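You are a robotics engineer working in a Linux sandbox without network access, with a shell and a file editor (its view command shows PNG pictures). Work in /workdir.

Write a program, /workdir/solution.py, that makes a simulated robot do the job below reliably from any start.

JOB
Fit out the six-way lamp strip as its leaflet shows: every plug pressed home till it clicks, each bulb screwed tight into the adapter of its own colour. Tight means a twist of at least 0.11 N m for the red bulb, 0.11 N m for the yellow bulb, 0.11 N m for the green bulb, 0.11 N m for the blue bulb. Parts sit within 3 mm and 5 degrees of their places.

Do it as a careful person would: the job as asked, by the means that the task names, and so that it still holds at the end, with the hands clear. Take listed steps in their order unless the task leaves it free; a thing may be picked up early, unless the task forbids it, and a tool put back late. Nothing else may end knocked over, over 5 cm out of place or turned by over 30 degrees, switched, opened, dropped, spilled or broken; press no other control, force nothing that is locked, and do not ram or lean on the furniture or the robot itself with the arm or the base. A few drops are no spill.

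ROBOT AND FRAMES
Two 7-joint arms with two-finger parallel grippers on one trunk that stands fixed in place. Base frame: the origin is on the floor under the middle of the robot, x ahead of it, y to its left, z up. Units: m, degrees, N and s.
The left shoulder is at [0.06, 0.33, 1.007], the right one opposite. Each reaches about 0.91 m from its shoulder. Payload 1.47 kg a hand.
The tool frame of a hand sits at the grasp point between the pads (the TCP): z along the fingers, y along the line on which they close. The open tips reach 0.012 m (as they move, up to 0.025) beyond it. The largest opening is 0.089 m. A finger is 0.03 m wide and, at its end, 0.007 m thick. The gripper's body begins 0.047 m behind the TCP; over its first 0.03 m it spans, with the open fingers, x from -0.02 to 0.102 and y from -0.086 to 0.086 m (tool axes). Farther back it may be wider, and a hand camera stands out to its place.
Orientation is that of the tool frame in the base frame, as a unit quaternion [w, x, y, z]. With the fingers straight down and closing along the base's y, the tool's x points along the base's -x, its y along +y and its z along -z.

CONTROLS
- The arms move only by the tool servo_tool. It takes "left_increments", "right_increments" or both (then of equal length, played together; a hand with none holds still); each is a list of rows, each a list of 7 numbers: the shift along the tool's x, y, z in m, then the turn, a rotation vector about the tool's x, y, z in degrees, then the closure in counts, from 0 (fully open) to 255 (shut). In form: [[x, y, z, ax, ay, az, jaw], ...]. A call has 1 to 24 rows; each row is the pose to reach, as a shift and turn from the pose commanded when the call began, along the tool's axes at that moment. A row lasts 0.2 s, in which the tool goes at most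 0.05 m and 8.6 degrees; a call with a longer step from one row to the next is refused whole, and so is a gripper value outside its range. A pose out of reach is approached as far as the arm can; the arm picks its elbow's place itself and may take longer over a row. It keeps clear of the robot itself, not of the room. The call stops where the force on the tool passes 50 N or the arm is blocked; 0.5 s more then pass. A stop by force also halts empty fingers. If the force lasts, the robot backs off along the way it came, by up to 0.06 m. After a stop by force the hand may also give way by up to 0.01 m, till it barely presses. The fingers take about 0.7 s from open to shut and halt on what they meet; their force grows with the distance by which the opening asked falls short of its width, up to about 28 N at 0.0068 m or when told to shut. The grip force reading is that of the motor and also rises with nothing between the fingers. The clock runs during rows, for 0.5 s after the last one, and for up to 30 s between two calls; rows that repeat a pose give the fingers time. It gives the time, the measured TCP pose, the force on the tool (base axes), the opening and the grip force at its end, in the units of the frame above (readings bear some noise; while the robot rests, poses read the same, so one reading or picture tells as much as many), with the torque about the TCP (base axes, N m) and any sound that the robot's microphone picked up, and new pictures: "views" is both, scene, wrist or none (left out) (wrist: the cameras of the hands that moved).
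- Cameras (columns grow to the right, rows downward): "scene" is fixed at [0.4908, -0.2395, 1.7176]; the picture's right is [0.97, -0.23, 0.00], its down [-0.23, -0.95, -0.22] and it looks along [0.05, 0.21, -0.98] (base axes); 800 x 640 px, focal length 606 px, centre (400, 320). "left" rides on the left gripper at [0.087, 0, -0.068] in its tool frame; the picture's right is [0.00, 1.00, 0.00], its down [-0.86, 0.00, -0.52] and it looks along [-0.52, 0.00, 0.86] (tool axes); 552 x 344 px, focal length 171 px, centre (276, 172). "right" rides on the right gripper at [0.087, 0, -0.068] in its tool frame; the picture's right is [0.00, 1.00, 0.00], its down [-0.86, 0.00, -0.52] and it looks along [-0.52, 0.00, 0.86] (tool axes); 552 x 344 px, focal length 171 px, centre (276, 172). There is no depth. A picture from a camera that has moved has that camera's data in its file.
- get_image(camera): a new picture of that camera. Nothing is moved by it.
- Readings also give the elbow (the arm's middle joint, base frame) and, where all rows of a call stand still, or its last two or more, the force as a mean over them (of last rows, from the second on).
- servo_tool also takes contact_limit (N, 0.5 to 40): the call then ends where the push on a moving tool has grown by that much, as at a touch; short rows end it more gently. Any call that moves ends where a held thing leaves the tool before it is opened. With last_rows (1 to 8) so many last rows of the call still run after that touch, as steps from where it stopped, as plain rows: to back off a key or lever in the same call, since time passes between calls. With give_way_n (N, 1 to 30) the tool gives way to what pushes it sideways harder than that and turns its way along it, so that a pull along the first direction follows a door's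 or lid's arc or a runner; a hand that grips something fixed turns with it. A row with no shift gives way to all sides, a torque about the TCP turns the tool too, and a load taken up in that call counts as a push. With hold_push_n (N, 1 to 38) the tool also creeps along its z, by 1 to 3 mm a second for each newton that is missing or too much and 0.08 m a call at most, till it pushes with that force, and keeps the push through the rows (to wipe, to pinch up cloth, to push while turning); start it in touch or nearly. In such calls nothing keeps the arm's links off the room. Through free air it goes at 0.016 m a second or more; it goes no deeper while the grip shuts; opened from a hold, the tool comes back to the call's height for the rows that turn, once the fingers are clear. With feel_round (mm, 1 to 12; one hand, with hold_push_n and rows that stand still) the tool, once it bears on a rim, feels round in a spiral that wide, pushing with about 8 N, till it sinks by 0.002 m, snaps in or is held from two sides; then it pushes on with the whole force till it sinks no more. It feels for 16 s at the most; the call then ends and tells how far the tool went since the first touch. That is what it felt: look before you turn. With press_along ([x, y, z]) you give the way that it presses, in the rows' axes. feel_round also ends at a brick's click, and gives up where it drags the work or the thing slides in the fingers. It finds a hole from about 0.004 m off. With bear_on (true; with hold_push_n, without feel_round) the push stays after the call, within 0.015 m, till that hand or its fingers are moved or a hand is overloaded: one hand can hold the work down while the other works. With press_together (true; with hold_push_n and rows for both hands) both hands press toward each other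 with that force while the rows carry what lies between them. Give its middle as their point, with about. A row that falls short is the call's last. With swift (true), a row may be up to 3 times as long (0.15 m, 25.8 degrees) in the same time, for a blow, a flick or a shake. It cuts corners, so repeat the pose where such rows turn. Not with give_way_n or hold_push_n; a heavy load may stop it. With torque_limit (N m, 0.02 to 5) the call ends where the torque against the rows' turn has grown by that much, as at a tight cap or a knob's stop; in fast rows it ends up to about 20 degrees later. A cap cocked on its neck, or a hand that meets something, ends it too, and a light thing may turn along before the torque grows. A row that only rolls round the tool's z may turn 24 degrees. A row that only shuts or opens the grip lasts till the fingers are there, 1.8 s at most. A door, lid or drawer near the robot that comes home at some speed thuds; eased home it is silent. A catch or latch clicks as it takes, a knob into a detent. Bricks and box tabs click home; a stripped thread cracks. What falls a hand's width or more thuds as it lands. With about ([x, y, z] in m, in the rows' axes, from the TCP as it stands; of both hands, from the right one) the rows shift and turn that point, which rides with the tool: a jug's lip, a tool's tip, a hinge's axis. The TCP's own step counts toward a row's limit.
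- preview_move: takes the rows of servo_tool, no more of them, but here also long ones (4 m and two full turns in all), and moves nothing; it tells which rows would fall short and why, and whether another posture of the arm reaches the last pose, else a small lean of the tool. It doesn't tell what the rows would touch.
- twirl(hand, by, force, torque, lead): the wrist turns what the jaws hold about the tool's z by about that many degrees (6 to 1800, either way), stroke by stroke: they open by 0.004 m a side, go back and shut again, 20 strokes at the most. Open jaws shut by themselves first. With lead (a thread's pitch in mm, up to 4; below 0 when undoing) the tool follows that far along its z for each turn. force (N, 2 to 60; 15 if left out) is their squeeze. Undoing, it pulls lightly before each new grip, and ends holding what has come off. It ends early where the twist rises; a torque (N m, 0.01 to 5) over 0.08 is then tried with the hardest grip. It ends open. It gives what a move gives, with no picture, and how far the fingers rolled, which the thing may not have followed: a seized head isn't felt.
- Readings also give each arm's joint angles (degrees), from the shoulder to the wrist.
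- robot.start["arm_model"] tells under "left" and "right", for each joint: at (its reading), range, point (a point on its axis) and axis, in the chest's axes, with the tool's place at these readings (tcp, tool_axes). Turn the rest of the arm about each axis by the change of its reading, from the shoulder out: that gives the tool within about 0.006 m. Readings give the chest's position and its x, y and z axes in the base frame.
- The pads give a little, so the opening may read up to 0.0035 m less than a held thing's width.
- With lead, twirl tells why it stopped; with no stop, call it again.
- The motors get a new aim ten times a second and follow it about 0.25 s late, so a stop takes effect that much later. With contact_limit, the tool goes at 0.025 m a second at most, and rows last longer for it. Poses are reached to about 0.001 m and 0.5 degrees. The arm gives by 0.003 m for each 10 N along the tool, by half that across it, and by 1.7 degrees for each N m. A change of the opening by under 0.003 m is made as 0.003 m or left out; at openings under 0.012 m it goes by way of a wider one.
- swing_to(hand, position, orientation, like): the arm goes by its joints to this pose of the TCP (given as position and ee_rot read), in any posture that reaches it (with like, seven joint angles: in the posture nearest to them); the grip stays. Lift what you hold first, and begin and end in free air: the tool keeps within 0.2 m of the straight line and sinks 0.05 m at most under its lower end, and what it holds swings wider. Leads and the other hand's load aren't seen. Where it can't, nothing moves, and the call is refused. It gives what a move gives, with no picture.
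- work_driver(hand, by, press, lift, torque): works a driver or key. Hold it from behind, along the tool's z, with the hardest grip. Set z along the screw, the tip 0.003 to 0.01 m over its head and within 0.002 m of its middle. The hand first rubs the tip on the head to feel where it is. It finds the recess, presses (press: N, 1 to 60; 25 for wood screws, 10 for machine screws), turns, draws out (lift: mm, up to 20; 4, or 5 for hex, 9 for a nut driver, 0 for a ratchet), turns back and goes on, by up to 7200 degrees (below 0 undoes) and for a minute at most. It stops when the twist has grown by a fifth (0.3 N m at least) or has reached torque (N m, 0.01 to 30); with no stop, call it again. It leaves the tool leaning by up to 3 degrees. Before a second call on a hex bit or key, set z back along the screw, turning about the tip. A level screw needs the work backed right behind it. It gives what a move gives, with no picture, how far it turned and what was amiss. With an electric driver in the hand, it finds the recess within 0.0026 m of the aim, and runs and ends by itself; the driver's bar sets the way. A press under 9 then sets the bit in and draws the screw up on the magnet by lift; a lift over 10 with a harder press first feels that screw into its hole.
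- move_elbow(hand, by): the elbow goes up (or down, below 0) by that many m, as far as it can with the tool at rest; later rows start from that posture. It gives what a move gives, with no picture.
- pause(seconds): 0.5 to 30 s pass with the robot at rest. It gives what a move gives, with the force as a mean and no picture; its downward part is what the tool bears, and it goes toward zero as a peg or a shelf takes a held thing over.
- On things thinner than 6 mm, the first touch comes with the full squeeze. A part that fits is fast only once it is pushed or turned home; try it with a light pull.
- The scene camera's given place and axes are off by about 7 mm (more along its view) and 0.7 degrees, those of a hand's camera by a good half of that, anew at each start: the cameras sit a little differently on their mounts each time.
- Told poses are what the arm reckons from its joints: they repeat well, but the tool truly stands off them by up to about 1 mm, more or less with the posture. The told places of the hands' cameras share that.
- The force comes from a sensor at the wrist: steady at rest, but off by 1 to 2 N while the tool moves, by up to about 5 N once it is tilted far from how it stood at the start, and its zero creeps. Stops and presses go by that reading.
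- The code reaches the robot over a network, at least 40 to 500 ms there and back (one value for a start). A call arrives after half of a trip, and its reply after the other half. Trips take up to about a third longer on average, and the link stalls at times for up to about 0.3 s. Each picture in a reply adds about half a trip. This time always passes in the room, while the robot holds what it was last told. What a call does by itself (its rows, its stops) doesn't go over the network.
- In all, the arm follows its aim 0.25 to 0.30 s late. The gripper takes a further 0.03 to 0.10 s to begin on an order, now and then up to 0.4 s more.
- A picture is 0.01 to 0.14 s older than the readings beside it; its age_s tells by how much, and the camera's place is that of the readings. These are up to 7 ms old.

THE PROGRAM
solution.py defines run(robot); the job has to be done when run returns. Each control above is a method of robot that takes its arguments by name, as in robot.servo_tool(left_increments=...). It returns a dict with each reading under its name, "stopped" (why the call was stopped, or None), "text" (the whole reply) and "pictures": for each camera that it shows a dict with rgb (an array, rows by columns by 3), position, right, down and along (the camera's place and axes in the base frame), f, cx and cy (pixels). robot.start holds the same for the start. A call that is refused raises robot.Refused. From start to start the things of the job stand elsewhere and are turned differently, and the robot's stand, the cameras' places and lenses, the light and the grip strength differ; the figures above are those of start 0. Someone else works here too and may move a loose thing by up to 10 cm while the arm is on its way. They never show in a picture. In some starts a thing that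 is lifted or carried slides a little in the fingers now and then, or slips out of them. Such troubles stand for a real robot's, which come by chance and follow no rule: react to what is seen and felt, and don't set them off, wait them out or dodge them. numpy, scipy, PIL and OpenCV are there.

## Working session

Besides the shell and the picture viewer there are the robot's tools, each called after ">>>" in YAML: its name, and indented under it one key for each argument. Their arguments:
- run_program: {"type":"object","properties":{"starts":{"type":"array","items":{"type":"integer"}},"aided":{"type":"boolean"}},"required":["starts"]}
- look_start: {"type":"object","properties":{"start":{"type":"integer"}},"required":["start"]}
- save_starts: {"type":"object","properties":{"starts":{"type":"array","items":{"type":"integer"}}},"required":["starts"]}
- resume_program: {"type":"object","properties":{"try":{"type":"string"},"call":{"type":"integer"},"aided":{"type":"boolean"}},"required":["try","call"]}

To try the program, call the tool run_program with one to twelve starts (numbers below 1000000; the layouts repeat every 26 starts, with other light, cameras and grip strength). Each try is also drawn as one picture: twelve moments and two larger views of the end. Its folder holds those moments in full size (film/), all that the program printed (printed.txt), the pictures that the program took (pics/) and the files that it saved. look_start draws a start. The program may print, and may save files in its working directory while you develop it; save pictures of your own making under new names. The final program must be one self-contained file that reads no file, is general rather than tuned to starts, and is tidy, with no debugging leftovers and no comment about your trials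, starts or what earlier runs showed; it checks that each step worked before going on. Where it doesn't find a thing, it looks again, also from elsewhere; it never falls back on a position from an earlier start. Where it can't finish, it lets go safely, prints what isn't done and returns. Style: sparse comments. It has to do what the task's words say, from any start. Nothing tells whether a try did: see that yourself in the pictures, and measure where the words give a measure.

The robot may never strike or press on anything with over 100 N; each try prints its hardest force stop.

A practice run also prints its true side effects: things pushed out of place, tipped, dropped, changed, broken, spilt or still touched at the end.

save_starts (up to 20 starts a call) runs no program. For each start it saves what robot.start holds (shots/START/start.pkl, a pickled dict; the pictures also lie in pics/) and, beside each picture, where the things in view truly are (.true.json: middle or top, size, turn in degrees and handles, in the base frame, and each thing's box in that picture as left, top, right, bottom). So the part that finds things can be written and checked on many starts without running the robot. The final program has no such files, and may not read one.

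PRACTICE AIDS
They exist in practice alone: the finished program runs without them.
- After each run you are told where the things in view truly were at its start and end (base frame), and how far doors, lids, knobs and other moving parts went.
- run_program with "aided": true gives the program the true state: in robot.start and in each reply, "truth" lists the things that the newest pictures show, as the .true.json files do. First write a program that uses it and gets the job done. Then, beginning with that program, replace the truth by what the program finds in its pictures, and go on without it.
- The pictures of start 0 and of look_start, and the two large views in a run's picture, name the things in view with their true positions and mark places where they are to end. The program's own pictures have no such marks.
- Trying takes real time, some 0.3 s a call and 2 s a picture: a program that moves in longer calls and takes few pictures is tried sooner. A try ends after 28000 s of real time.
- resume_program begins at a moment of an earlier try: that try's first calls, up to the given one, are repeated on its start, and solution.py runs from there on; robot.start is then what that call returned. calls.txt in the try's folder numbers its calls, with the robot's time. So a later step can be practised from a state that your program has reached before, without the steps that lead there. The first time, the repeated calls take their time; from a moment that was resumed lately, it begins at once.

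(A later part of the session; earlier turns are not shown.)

View /workdir/tmp/z.png

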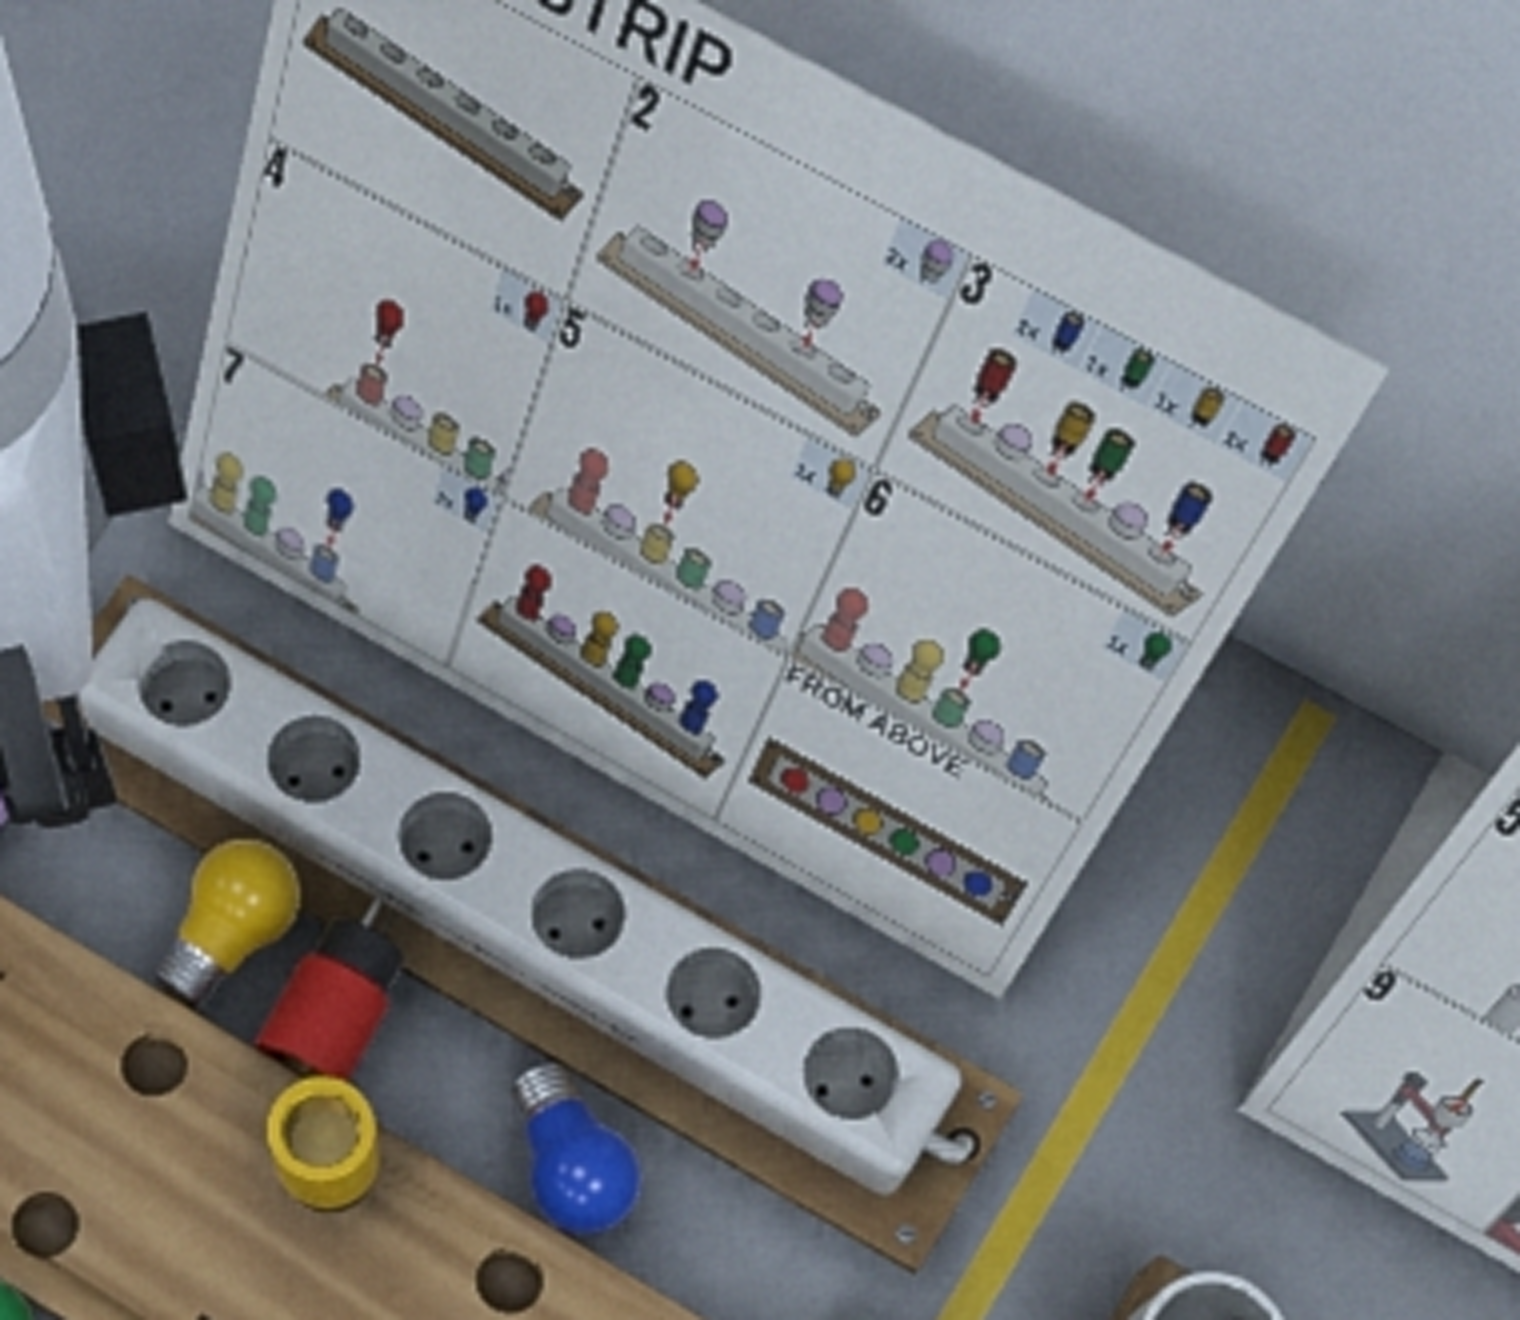

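View /workdir/tmp/m0.png

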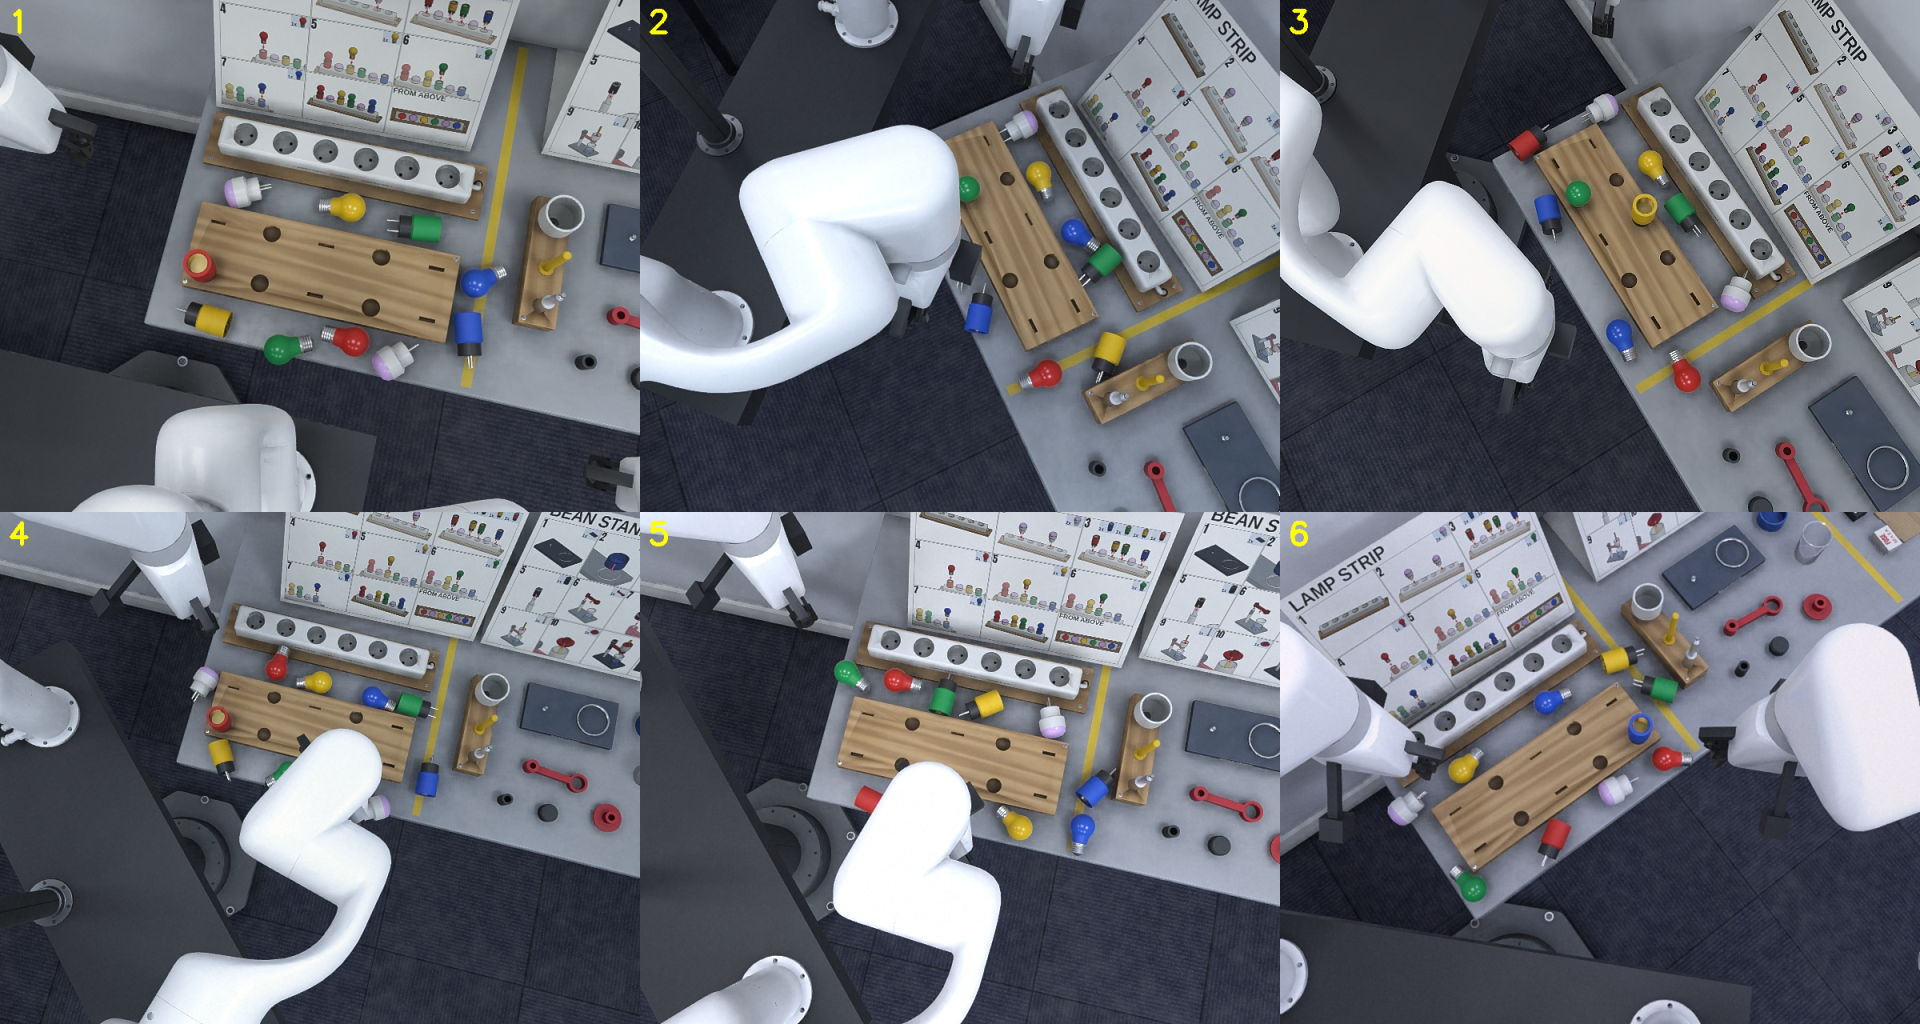

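View /workdir/tmp/m1.png

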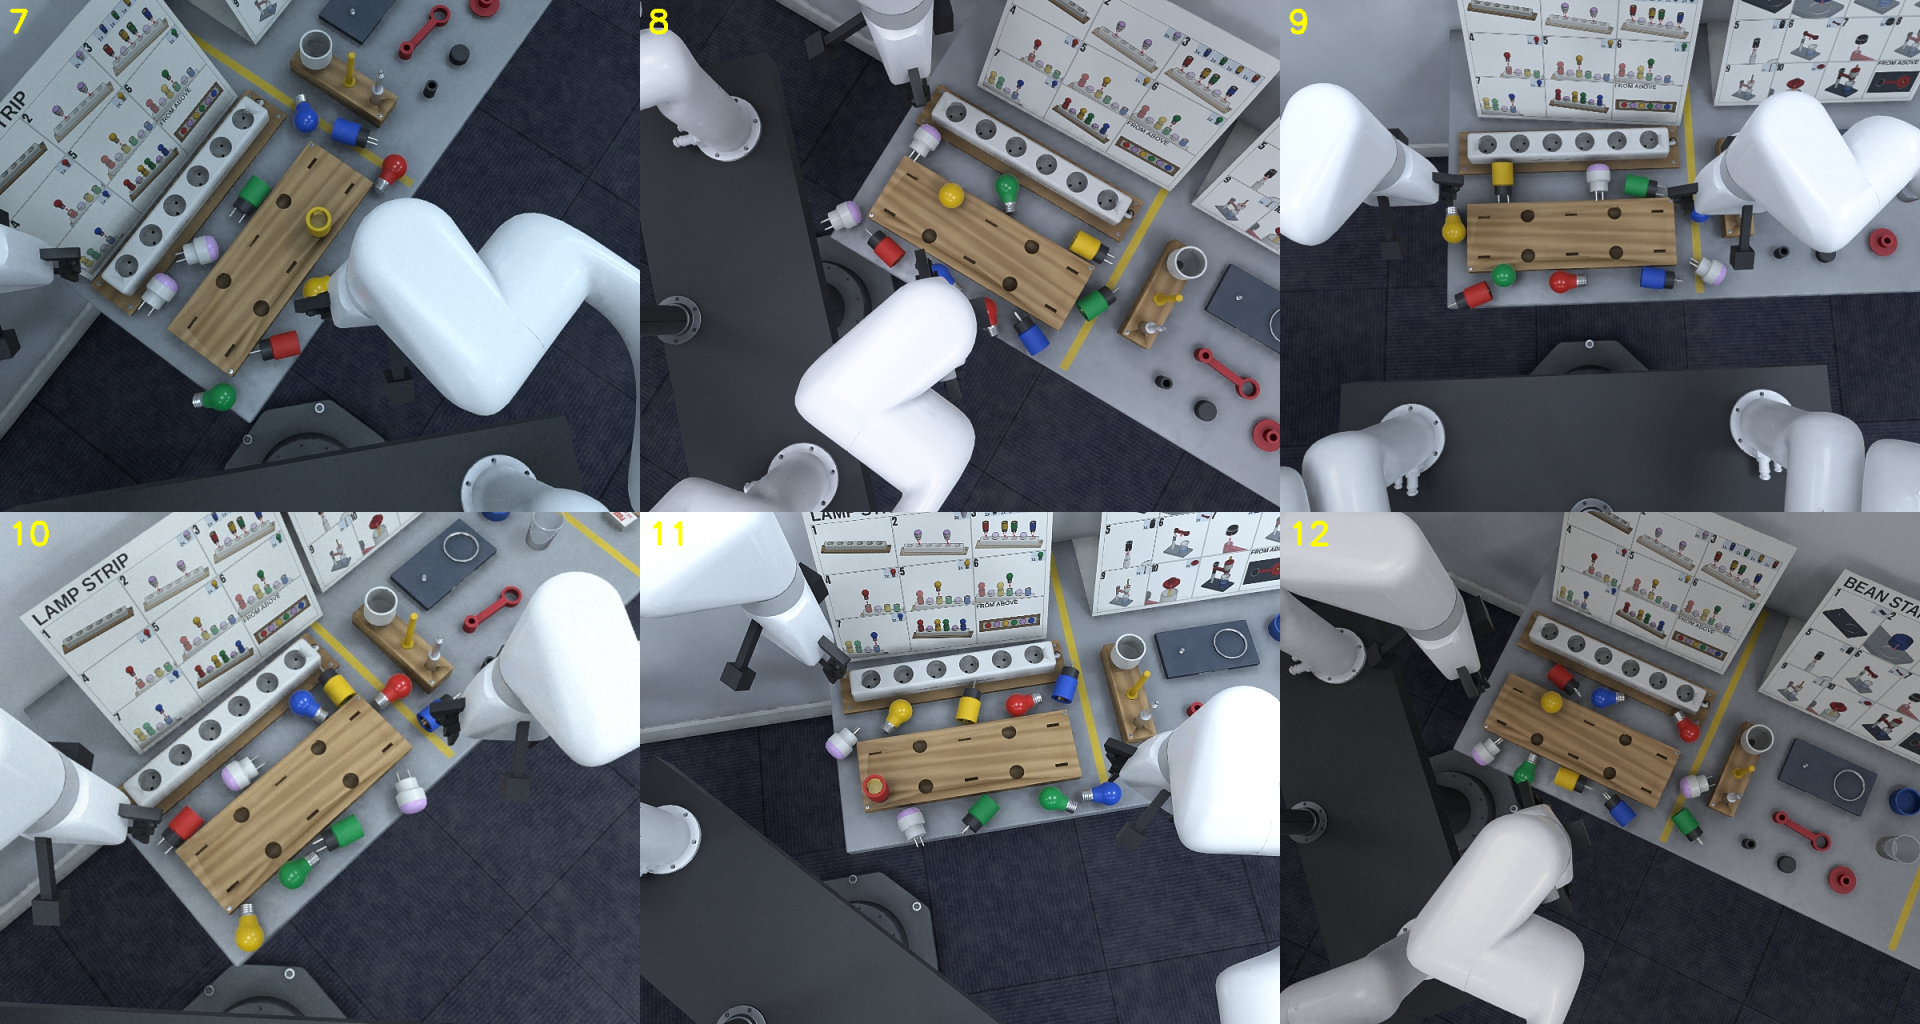

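View /workdir/tmp/m2.png

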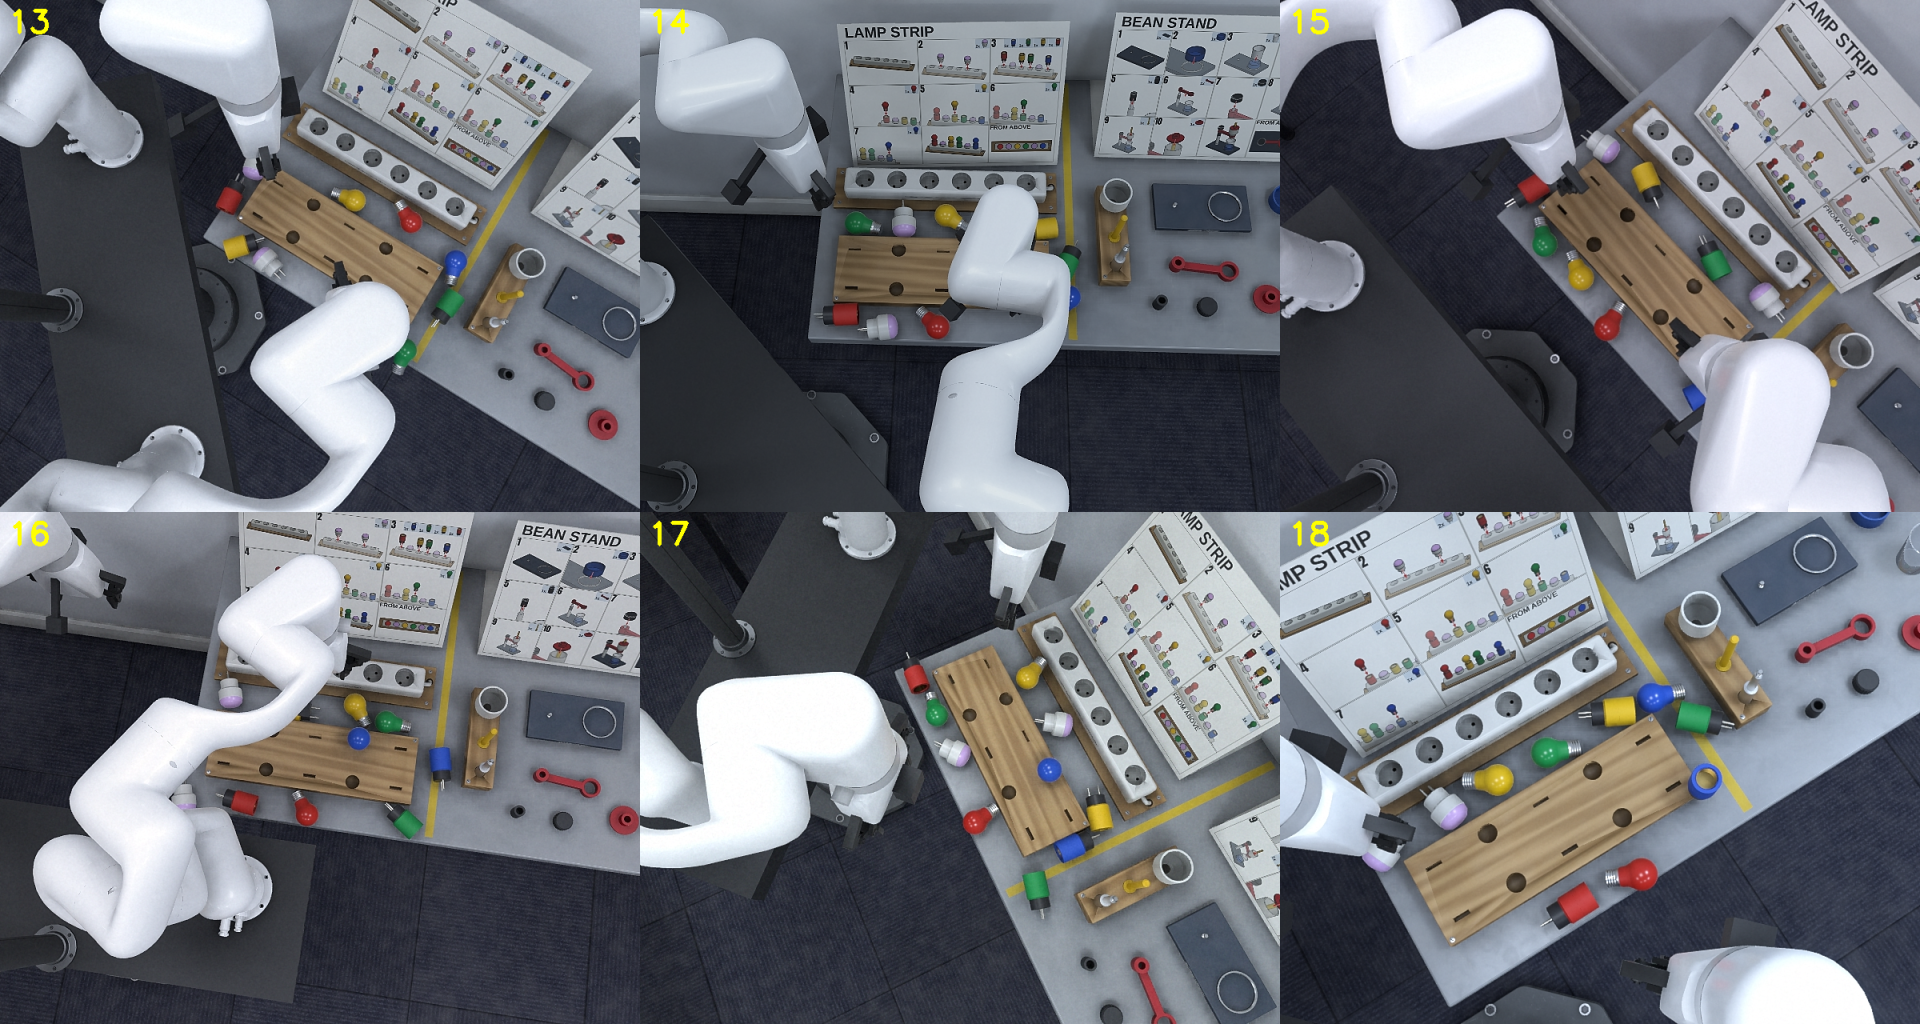

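View /workdir/tmp/m3.png

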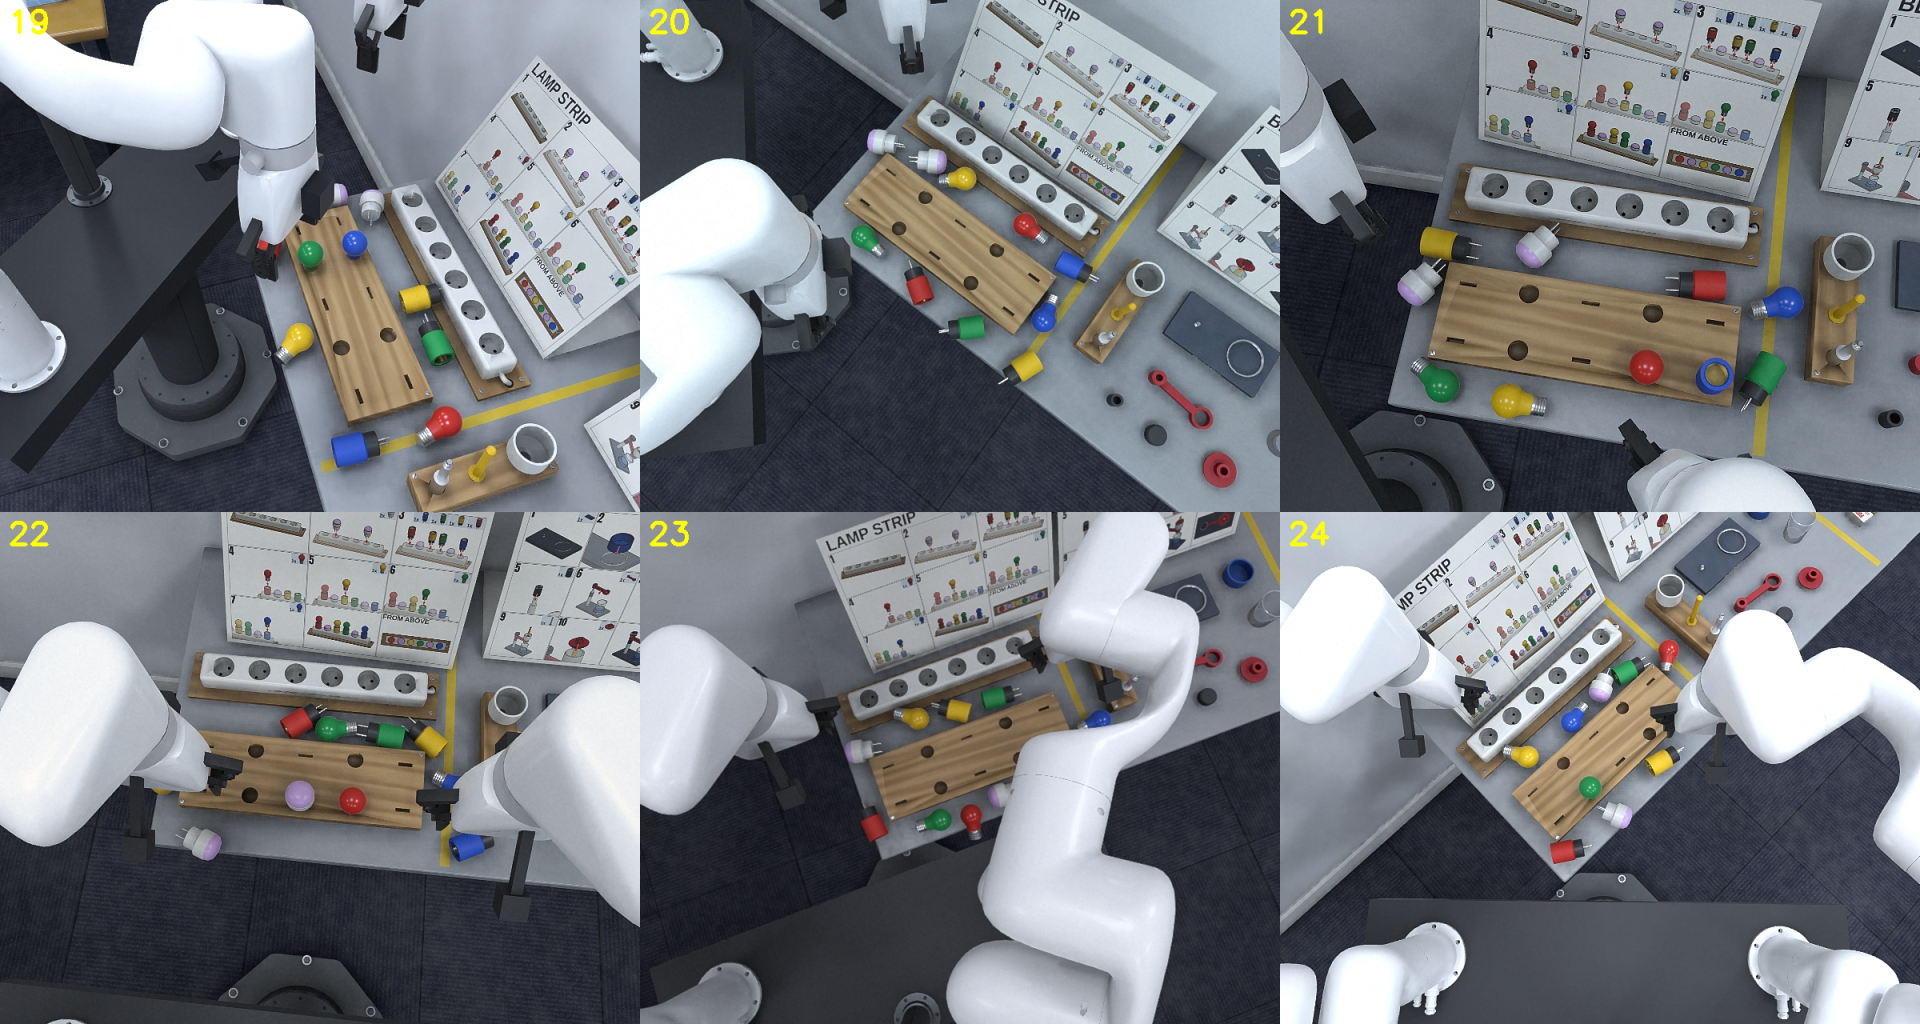

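View /workdir/tmp/m4.png

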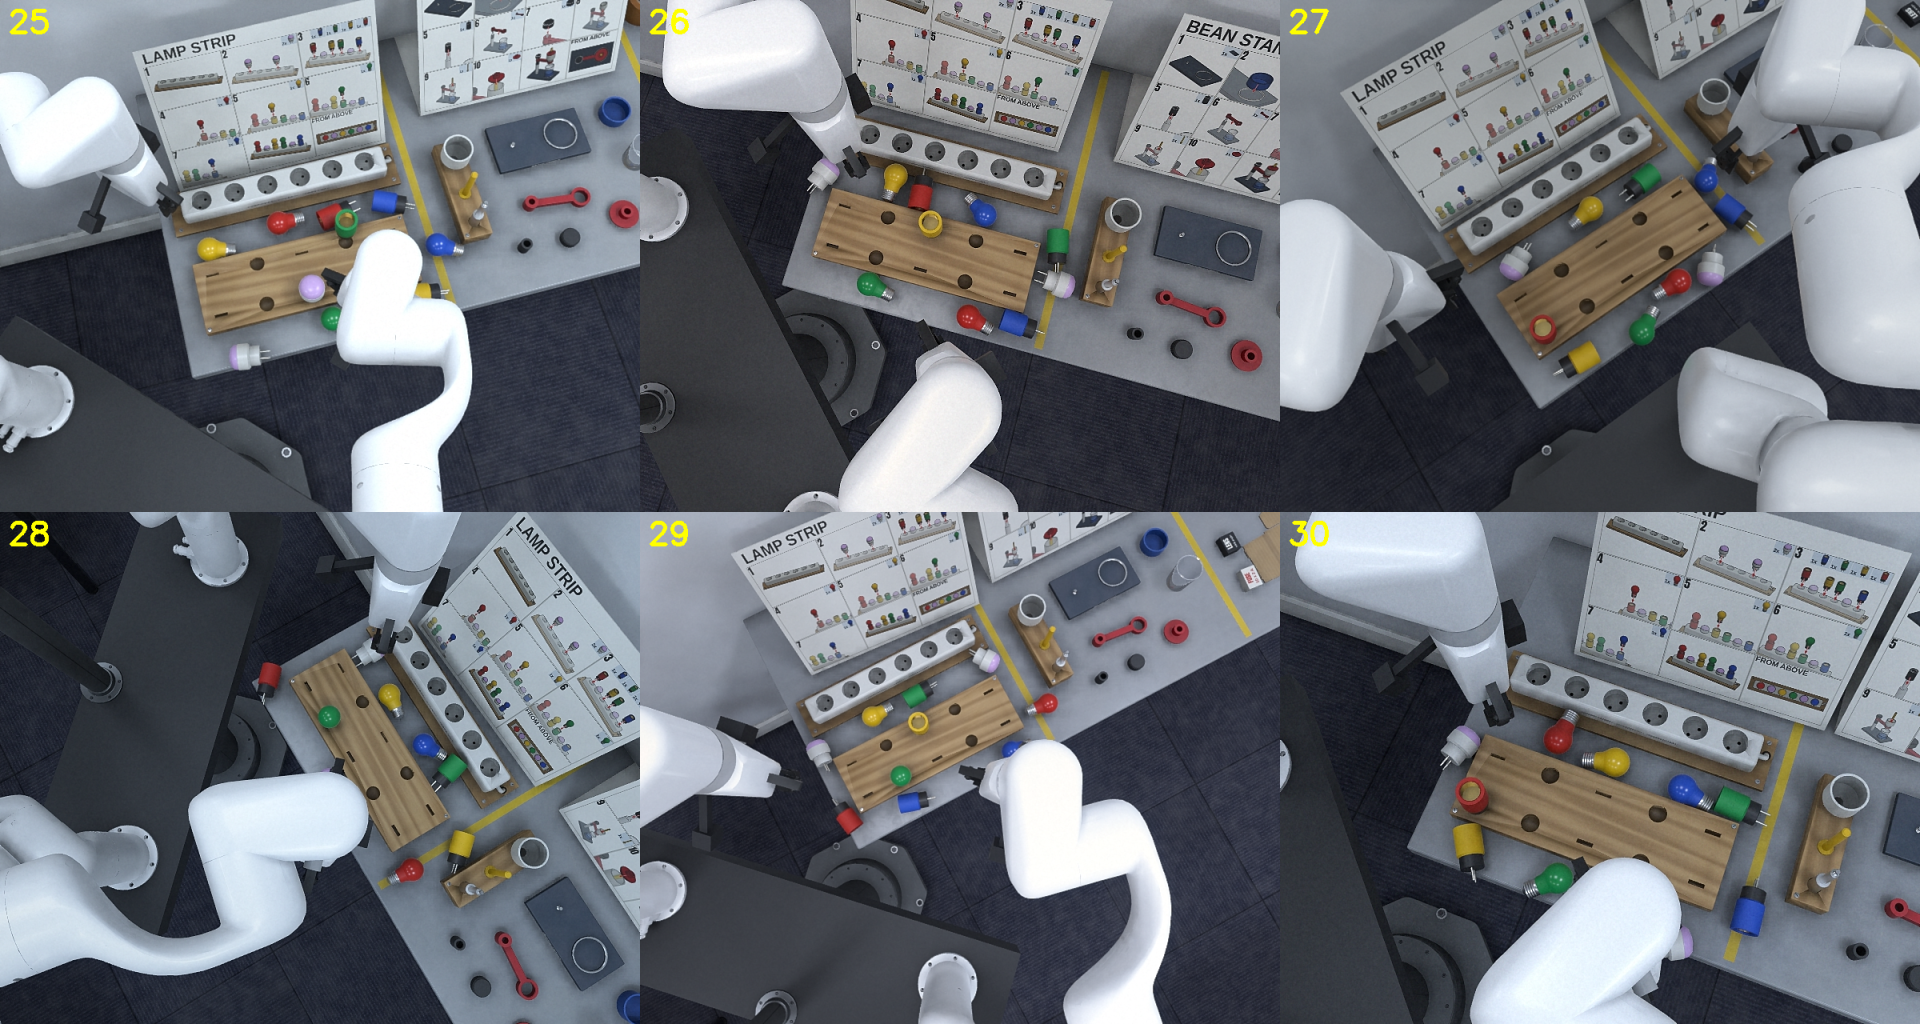

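```bash
cd /workdir; python3 -c "
import pickle, json, numpy as np
for s in range(32):
    d=pickle.load(open(f'shots/{s}/start.pkl','rb'))
    th={}
    for c in ['scene','left','right']:
        for t in json.load(open(f'shots/{s}/pics/000_{c}.true.json'))['things']:
            th[(t['name'],tuple(t['centre']))]=t
    lf=[t for t in th.values() if 'lamp strip leaflet' in t['name']][0]
    P=np.array([t['centre'] for t in th.values() if 'bulb' in t['name'] or 'dome' in t['name']])
    print(s,'L',d['left_position'],'R',d['right_position'],'chest',d['chest position'][2],'leaf',lf['centre'],lf['yaw'],lf['foot_top_z'],'n',len(P),'x',P[:,0].min(),P[:,0].max(),'y',P[:,1].min(),P[:,1].max(), 'cam',d['pictures']['scene']['position'].round(2), d['pictures']['scene']['f'], d['pictures']['left']['f'], d['arm_model']['left']['point'][0])
names=set()
for s in range(32):
    for c in ['scene','left','right']:
        for t in json.load(open(f'shots/{s}/pics/000_{c}.true.json'))['things']: names.add((t['name'],tuple(t['size']),tuple(t.keys())))
for n in sorted(names): print(n)
"
```

```text
0 L [0.4449, 0.1267, 1.0546] R [0.4201, -0.1938, 1.0541] chest 1.0069 leaf [0.71, 0.263, 0.863] -45.0 [0.73, 0.995] n 10 x 0.355 0.682 y -0.209 0.224 cam [ 0.49 -0.24  1.72] 606.3 170.6 [0.06, 0.33, 0.0]Traceback (most recent call last):
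  File "<string>", line 9, in <module>
    lf=[t for t in th.values() if 'lamp strip leaflet' in t['name']][0]
       ~~~~~~~~~~~~~~~~~~~~~~~~~~~~~~~~~~~~~~~~~~~~~~~~~~~~~~~~~~~~~^^^
IndexError: list index out of range
```

>>> look_start:
  start: 21

```text
t: 0.0
left_position: [0.3638, 0.1452, 1.094]
left_ee_rot: [0.0, 0.0, 1.0, 0.0]
left_force: [0.0, 0.0, 0.0]
left_wrist_torque: [0.0, 0.0, 0.0]
left_finger_gap: 0.0889
left_finger_force: 0.1
left_joint angles: [62.8, -26.3, -24.0, 118.7, -10.4, 85.7, -138.1]
left_elbow: [0.0391, 0.4171, 1.2909]
right_position: [0.4478, -0.2615, 1.0602]
right_ee_rot: [0.001, 0.002, 1.0, -0.001]
right_force: [0.0, 0.0, 0.0]
right_wrist_torque: [0.0, 0.0, 0.0]
right_finger_gap: 0.0889
right_finger_force: 0.1
right_joint angles: [86.6, -38.8, -56.0, 116.7, -31.5, 87.8, -141.1]
right_elbow: [0.0941, -0.493, 1.2542]
chest position: [-0.0, -0.0002, 1.007]
chest axes: [[1.0, 0.0, 0.0], [0.0, 1.0, 0.0], [0.0, 0.0, 1.0]]
pictures: runs/003_start21/pics/000_scene.png, runs/003_start21/pics/000_right.png, runs/003_start21/pics/000_left.png
```

```bash
cd /workdir; python3 -c "
import pickle, json, numpy as np
for s in range(32):
    d=pickle.load(open(f'shots/{s}/start.pkl','rb'))
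    th={}
    for c in ['scene','left','right']:
        for t in json.load(open(f'shots/{s}/pics/000_{c}.true.json'))['things']:
            th[(t['name'],tuple(t['centre']))]=t
    lf=([t for t in th.values() if 'lamp strip leaflet' in t['name']]+[dict(centre=0,yaw=0,foot_top_z=0)])[0]
    P=np.array([t['centre'] for t in th.values() if 'bulb' in t['name'] or 'dome' in t['name']])
    print(s,'L',np.round(d['left_position'],2),'R',np.round(d['right_position'],2),'leaf',lf['centre'],lf['yaw'],lf['foot_top_z'],'n',len(P),'x',P[:,0].min(),P[:,0].max(),'y',P[:,1].min(),P[:,1].max(),'z',P[:,2].min(), 'cam',d['pictures']['scene']['position'].round(2), d['pictures']['scene']['f'], d['pictures']['left']['f'], d['arm_model']['left']['point'][0][1], d['chest position'][2])
names=set()
for s in range(32):
    for c in ['scene','left','right']:
        for t in json.load(open(f'shots/{s}/pics/000_{c}.true.json'))['things']: names.add((t['name'],tuple(t['size']),len(t.keys())))
for n in sorted(names): print(n)
"
```

```text
0 L [0.44 0.13 1.05] R [ 0.42 -0.19  1.05] leaf [0.71, 0.263, 0.863] -45.0 [0.73, 0.995] n 10 x 0.355 0.682 y -0.209 0.224 z 0.749 cam [ 0.49 -0.24  1.72] 606.3 170.6 0.33 1.0069
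1 L [ 0.39 -0.03  1.09] R [ 0.19 -0.71  1.04] leaf 0 0 0 n 10 x 0.261 0.491 y -0.576 -0.158 z 0.749 cam [ 0.2  -0.37  1.74] 825.2 170.6 0.33 1.007
2 L [0.43 0.18 1.01] R [ 0.42 -0.19  1.07] leaf [0.73, 0.224, 0.863] -42.0 [0.73, 0.995] n 10 x 0.238 0.694 y -0.222 0.197 z 0.749 cam [ 0.52 -0.33  1.7 ] 711.3 170.6 0.33 1.007
3 L [0.45 0.12 1.  ] R [ 0.47 -0.4   1.01] leaf [0.824, 0.071, 0.863] -49.0 [0.73, 0.995] n 10 x 0.337 0.761 y -0.353 0.081 z 0.749 cam [ 0.56 -0.47  1.71] 709.8 170.6 0.33 1.0071
4 L [0.41 0.21 1.09] R [ 0.45 -0.12  1.02] leaf 0 0 0 n 10 x 0.319 0.715 y -0.17 0.225 z 0.749 cam [ 0.39 -0.17  1.77] 637.8 170.6 0.33 1.0071
5 L [0.44 0.13 1.03] R [ 0.45 -0.26  1.01] leaf [0.82, 0.051, 0.863] -44.0 [0.73, 0.995] n 10 x 0.379 0.737 y -0.385 0.089 z 0.749 cam [ 0.45 -0.32  1.75] 693.4 170.6 0.33 1.007
6 L [0.38 0.09 1.08] R [ 0.45 -0.36  1.07] leaf [0.718, 0.153, 0.863] -44.0 [0.73, 0.995] n 10 x 0.259 0.714 y -0.285 0.164 z 0.749 cam [ 0.25 -0.19  1.73] 697.6 170.6 0.33 1.0072
7 L [0.47 0.25 1.02] R [ 0.36 -0.15  1.09] leaf [0.731, 0.204, 0.863] -45.0 [0.73, 0.995] n 10 x 0.284 0.753 y -0.255 0.171 z 0.747 cam [ 0.28 -0.08  1.74] 738.4 170.6 0.33 1.0069
8 L [0.41 0.21 1.09] R [ 0.37 -0.12  1.07] leaf [0.759, 0.225, 0.863] -44.0 [0.73, 0.995] n 10 x 0.231 0.669 y -0.175 0.208 z 0.749 cam [ 0.4  -0.12  1.76] 693.8 170.6 0.33 1.0071
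9 L [0.45 0.24 1.01] R [ 0.42 -0.2   1.03] leaf 0 0 0 n 10 x 0.316 0.542 y -0.242 0.253 z 0.749 cam [ 0.23 -0.01  1.75] 646.6 170.6 0.33 1.007
10 L [0.38 0.09 1.08] R [ 0.53 -0.36  1.02] leaf 0 0 0 n 10 x 0.296 0.716 y -0.346 0.089 z 0.749 cam [ 0.26 -0.17  1.7 ] 745.8 170.6 0.33 1.0072
11 L [0.43 0.18 1.07] R [ 0.55 -0.3   0.99] leaf [0.74, 0.21, 0.863] -47.0 [0.73, 0.995] n 10 x 0.341 0.749 y -0.27 0.18 z 0.749 cam [ 0.26 -0.19  1.73] 662.0 170.6 0.33 1.007
12 L [0.38 0.08 1.08] R [ 0.41 -0.22  1.08] leaf 0 0 0 n 10 x 0.312 0.727 y -0.288 0.097 z 0.749 cam [ 0.48 -0.21  1.74] 575.2 170.6 0.33 1.007
13 L [0.37 0.12 1.08] R [ 0.43 -0.16  1.02] leaf 0 0 0 n 10 x 0.282 0.684 y -0.246 0.208 z 0.747 cam [ 0.38 -0.16  1.73] 623.1 170.6 0.33 1.0069
14 L [0.37 0.12 1.09] R [ 0.49 -0.17  0.99] leaf 0 0 0 n 10 x 0.302 0.7 y -0.239 0.146 z 0.749 cam [ 0.2  -0.39  2.03] 879.2 170.6 0.33 1.0071
15 L [0.44 0.14 1.02] R [ 0.41 -0.21  1.02] leaf 0 0 0 n 10 x 0.379 0.6 y -0.274 0.209 z 0.749 cam [ 0.33 -0.11  1.74] 708.0 170.6 0.33 1.007
16 L [ 0.5  -0.02  1.01] R [ 0.41 -0.43  1.09] leaf [0.698, -0.449, 0.863] -89.0 [0.73, 0.995] n 10 x 0.221 0.447 y -0.686 -0.192 z 0.749 cam [ 0.04 -0.49  2.11] 879.2 170.6 0.33 1.007
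17 L [0.45 0.11 1.01] R [ 0.39 -0.25  1.05] leaf [0.752, 0.232, 0.863] -44.0 [0.73, 0.995] n 10 x 0.279 0.703 y -0.282 0.13 z 0.749 cam [ 0.54 -0.37  1.71] 655.7 170.6 0.33 1.007
18 L [0.42 0.2  1.08] R [ 0.35 -0.17  1.09] leaf [0.755, 0.256, 0.863] -45.0 [0.73, 0.995] n 10 x 0.397 0.729 y -0.148 0.259 z 0.749 cam [ 0.37 -0.06  1.75] 879.2 170.6 0.33 1.0071
19 L [0.4  0.23 1.08] R [ 0.44 -0.13  1.04] leaf [0.711, 0.273, 0.863] -44.0 [0.73, 0.995] n 10 x 0.298 0.685 y -0.212 0.211 z 0.749 cam [ 0.69 -0.49  1.57] 723.8 170.6 0.33 1.0072
20 L [0.52 0.08 1.06] R [ 0.37 -0.27  1.09] leaf [0.786, 0.078, 0.863] -44.0 [0.73, 0.995] n 10 x 0.393 0.775 y -0.396 0.075 z 0.749 cam [ 0.52 -0.42  1.73] 670.8 170.6 0.33 1.007
21 L [0.36 0.15 1.09] R [ 0.45 -0.26  1.06] leaf 0 0 0 n 10 x 0.305 0.739 y -0.224 0.178 z 0.749 cam [ 0.41 -0.21  1.7 ] 879.2 170.6 0.33 1.007
22 L [0.44 0.15 1.05] R [ 0.42 -0.2   1.08] leaf 0 0 0 n 10 x 0.41 0.644 y -0.277 0.251 z 0.749 cam [ 0.28 -0.04  1.68] 700.0 170.6 0.33 1.0071
23 L [ 0.39 -0.03  1.09] R [ 0.38 -0.44  1.06] leaf [0.676, -0.354, 0.863] -90.0 [0.73, 0.995] n 10 x 0.207 0.457 y -0.536 -0.04 z 0.747 cam [ 0.17 -0.2   1.75] 616.9 170.6 0.33 1.0069
24 L [0.47 0.26 1.02] R [ 0.44 -0.14  0.99] leaf [0.735, 0.22, 0.863] -42.0 [0.73, 0.995] n 10 x 0.263 0.679 y -0.246 0.182 z 0.749 cam [0.2  0.01 1.7 ] 584.0 170.6 0.33 1.007
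25 L [0.43 0.28 1.01] R [ 0.45 -0.11  0.99] leaf [0.74, 0.261, 0.863] -45.0 [0.73, 0.995] n 10 x 0.319 0.71 y -0.174 0.208 z 0.749 cam [ 0.21 -0.16  2.02] 879.2 170.6 0.33 1.0071
26 L [0.44 0.16 1.01] R [ 0.41 -0.21  1.04] leaf [0.71, 0.263, 0.863] -45.0 [0.73, 0.995] n 10 x 0.355 0.682 y -0.209 0.224 z 0.749 cam [ 0.44 -0.17  1.73] 663.1 170.6 0.33 1.0071
27 L [ 0.39 -0.03  1.05] R [ 0.35 -0.53  1.01] leaf 0 0 0 n 10 x 0.261 0.491 y -0.576 -0.158 z 0.749 cam [ 0.15 -0.12  1.71] 713.0 170.6 0.33 1.007
28 L [0.44 0.14 1.06] R [ 0.43 -0.18  1.04] leaf [0.73, 0.224, 0.863] -42.0 [0.73, 0.995] n 10 x 0.238 0.694 y -0.222 0.197 z 0.749 cam [ 0.43 -0.21  1.74] 605.7 170.6 0.33 1.0071
29 L [0.39 0.05 1.09] R [ 0.48 -0.31  1.04] leaf 0 0 0 n 10 x 0.337 0.761 y -0.353 0.081 z 0.749 cam [ 0.41 -0.24  1.75] 564.4 170.6 0.33 1.007
30 L [0.43 0.18 1.02] R [ 0.43 -0.16  1.03] leaf [0.812, 0.237, 0.863] -43.0 [0.73, 0.995] n 10 x 0.319 0.715 y -0.17 0.225 z 0.749 cam [ 0.39 -0.21  1.76] 879.2 170.6 0.33 1.0071
31 L [0.37 0.13 1.07] R [ 0.39 -0.24  1.05] leaf 0 0 0 n 10 x 0.379 0.737 y -0.385 0.089 z 0.749 cam [ 0.53 -0.49  1.71] 762.9 170.6 0.33 1.0071
('bean hopper', (0.056, 0.056, 0.085), 6)
('bean hopper', (0.056, 0.056, 0.085), 7)
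('blue bulb', (0.045, 0.045, 0.076), 6)
('blue bulb', (0.045, 0.045, 0.076), 7)
('blue bulb adapter', (0.041, 0.041, 0.081), 6)
('blue bulb adapter', (0.041, 0.041, 0.081), 7)
('clamp knob', (0.036, 0.036, 0.021), 6)
('clamp knob', (0.036, 0.036, 0.021), 7)
('dome night light', (0.047, 0.047, 0.073), 6)
('dome night light', (0.047, 0.047, 0.073), 7)
('green bulb', (0.045, 0.045, 0.076), 6)
('green bulb', (0.045, 0.045, 0.076), 7)
('green bulb adapter', (0.041, 0.041, 0.081), 6)
('green bulb adapter', (0.041, 0.041, 0.081), 7)
('hopper cover', (0.057, 0.057, 0.024), 6)
('hopper cover', (0.057, 0.057, 0.024), 7)
('lamp strip leaflet', (0.42, 0.193, 0.265), 7)
('red bulb', (0.045, 0.045, 0.076), 6)
('red bulb', (0.045, 0.045, 0.076), 7)
('red bulb adapter', (0.041, 0.041, 0.081), 6)
('red bulb adapter', (0.041, 0.041, 0.081), 7)
('spacer sleeve', (0.022, 0.021, 0.03), 6)
('spacer sleeve', (0.022, 0.021, 0.03), 7)
('stand post', (0.02, 0.02, 0.132), 6)
('stand post', (0.02, 0.02, 0.132), 7)
('stopper rod', (0.023, 0.023, 0.105), 6)
('stopper rod', (0.023, 0.023, 0.105), 7)
('swing arm', (0.132, 0.038, 0.022), 6)
('swing arm', (0.132, 0.038, 0.022), 7)
('yellow bulb', (0.045, 0.045, 0.076), 6)
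('yellow bulb', (0.045, 0.045, 0.076), 7)
('yellow bulb adapter', (0.041, 0.041, 0.081), 7)
```

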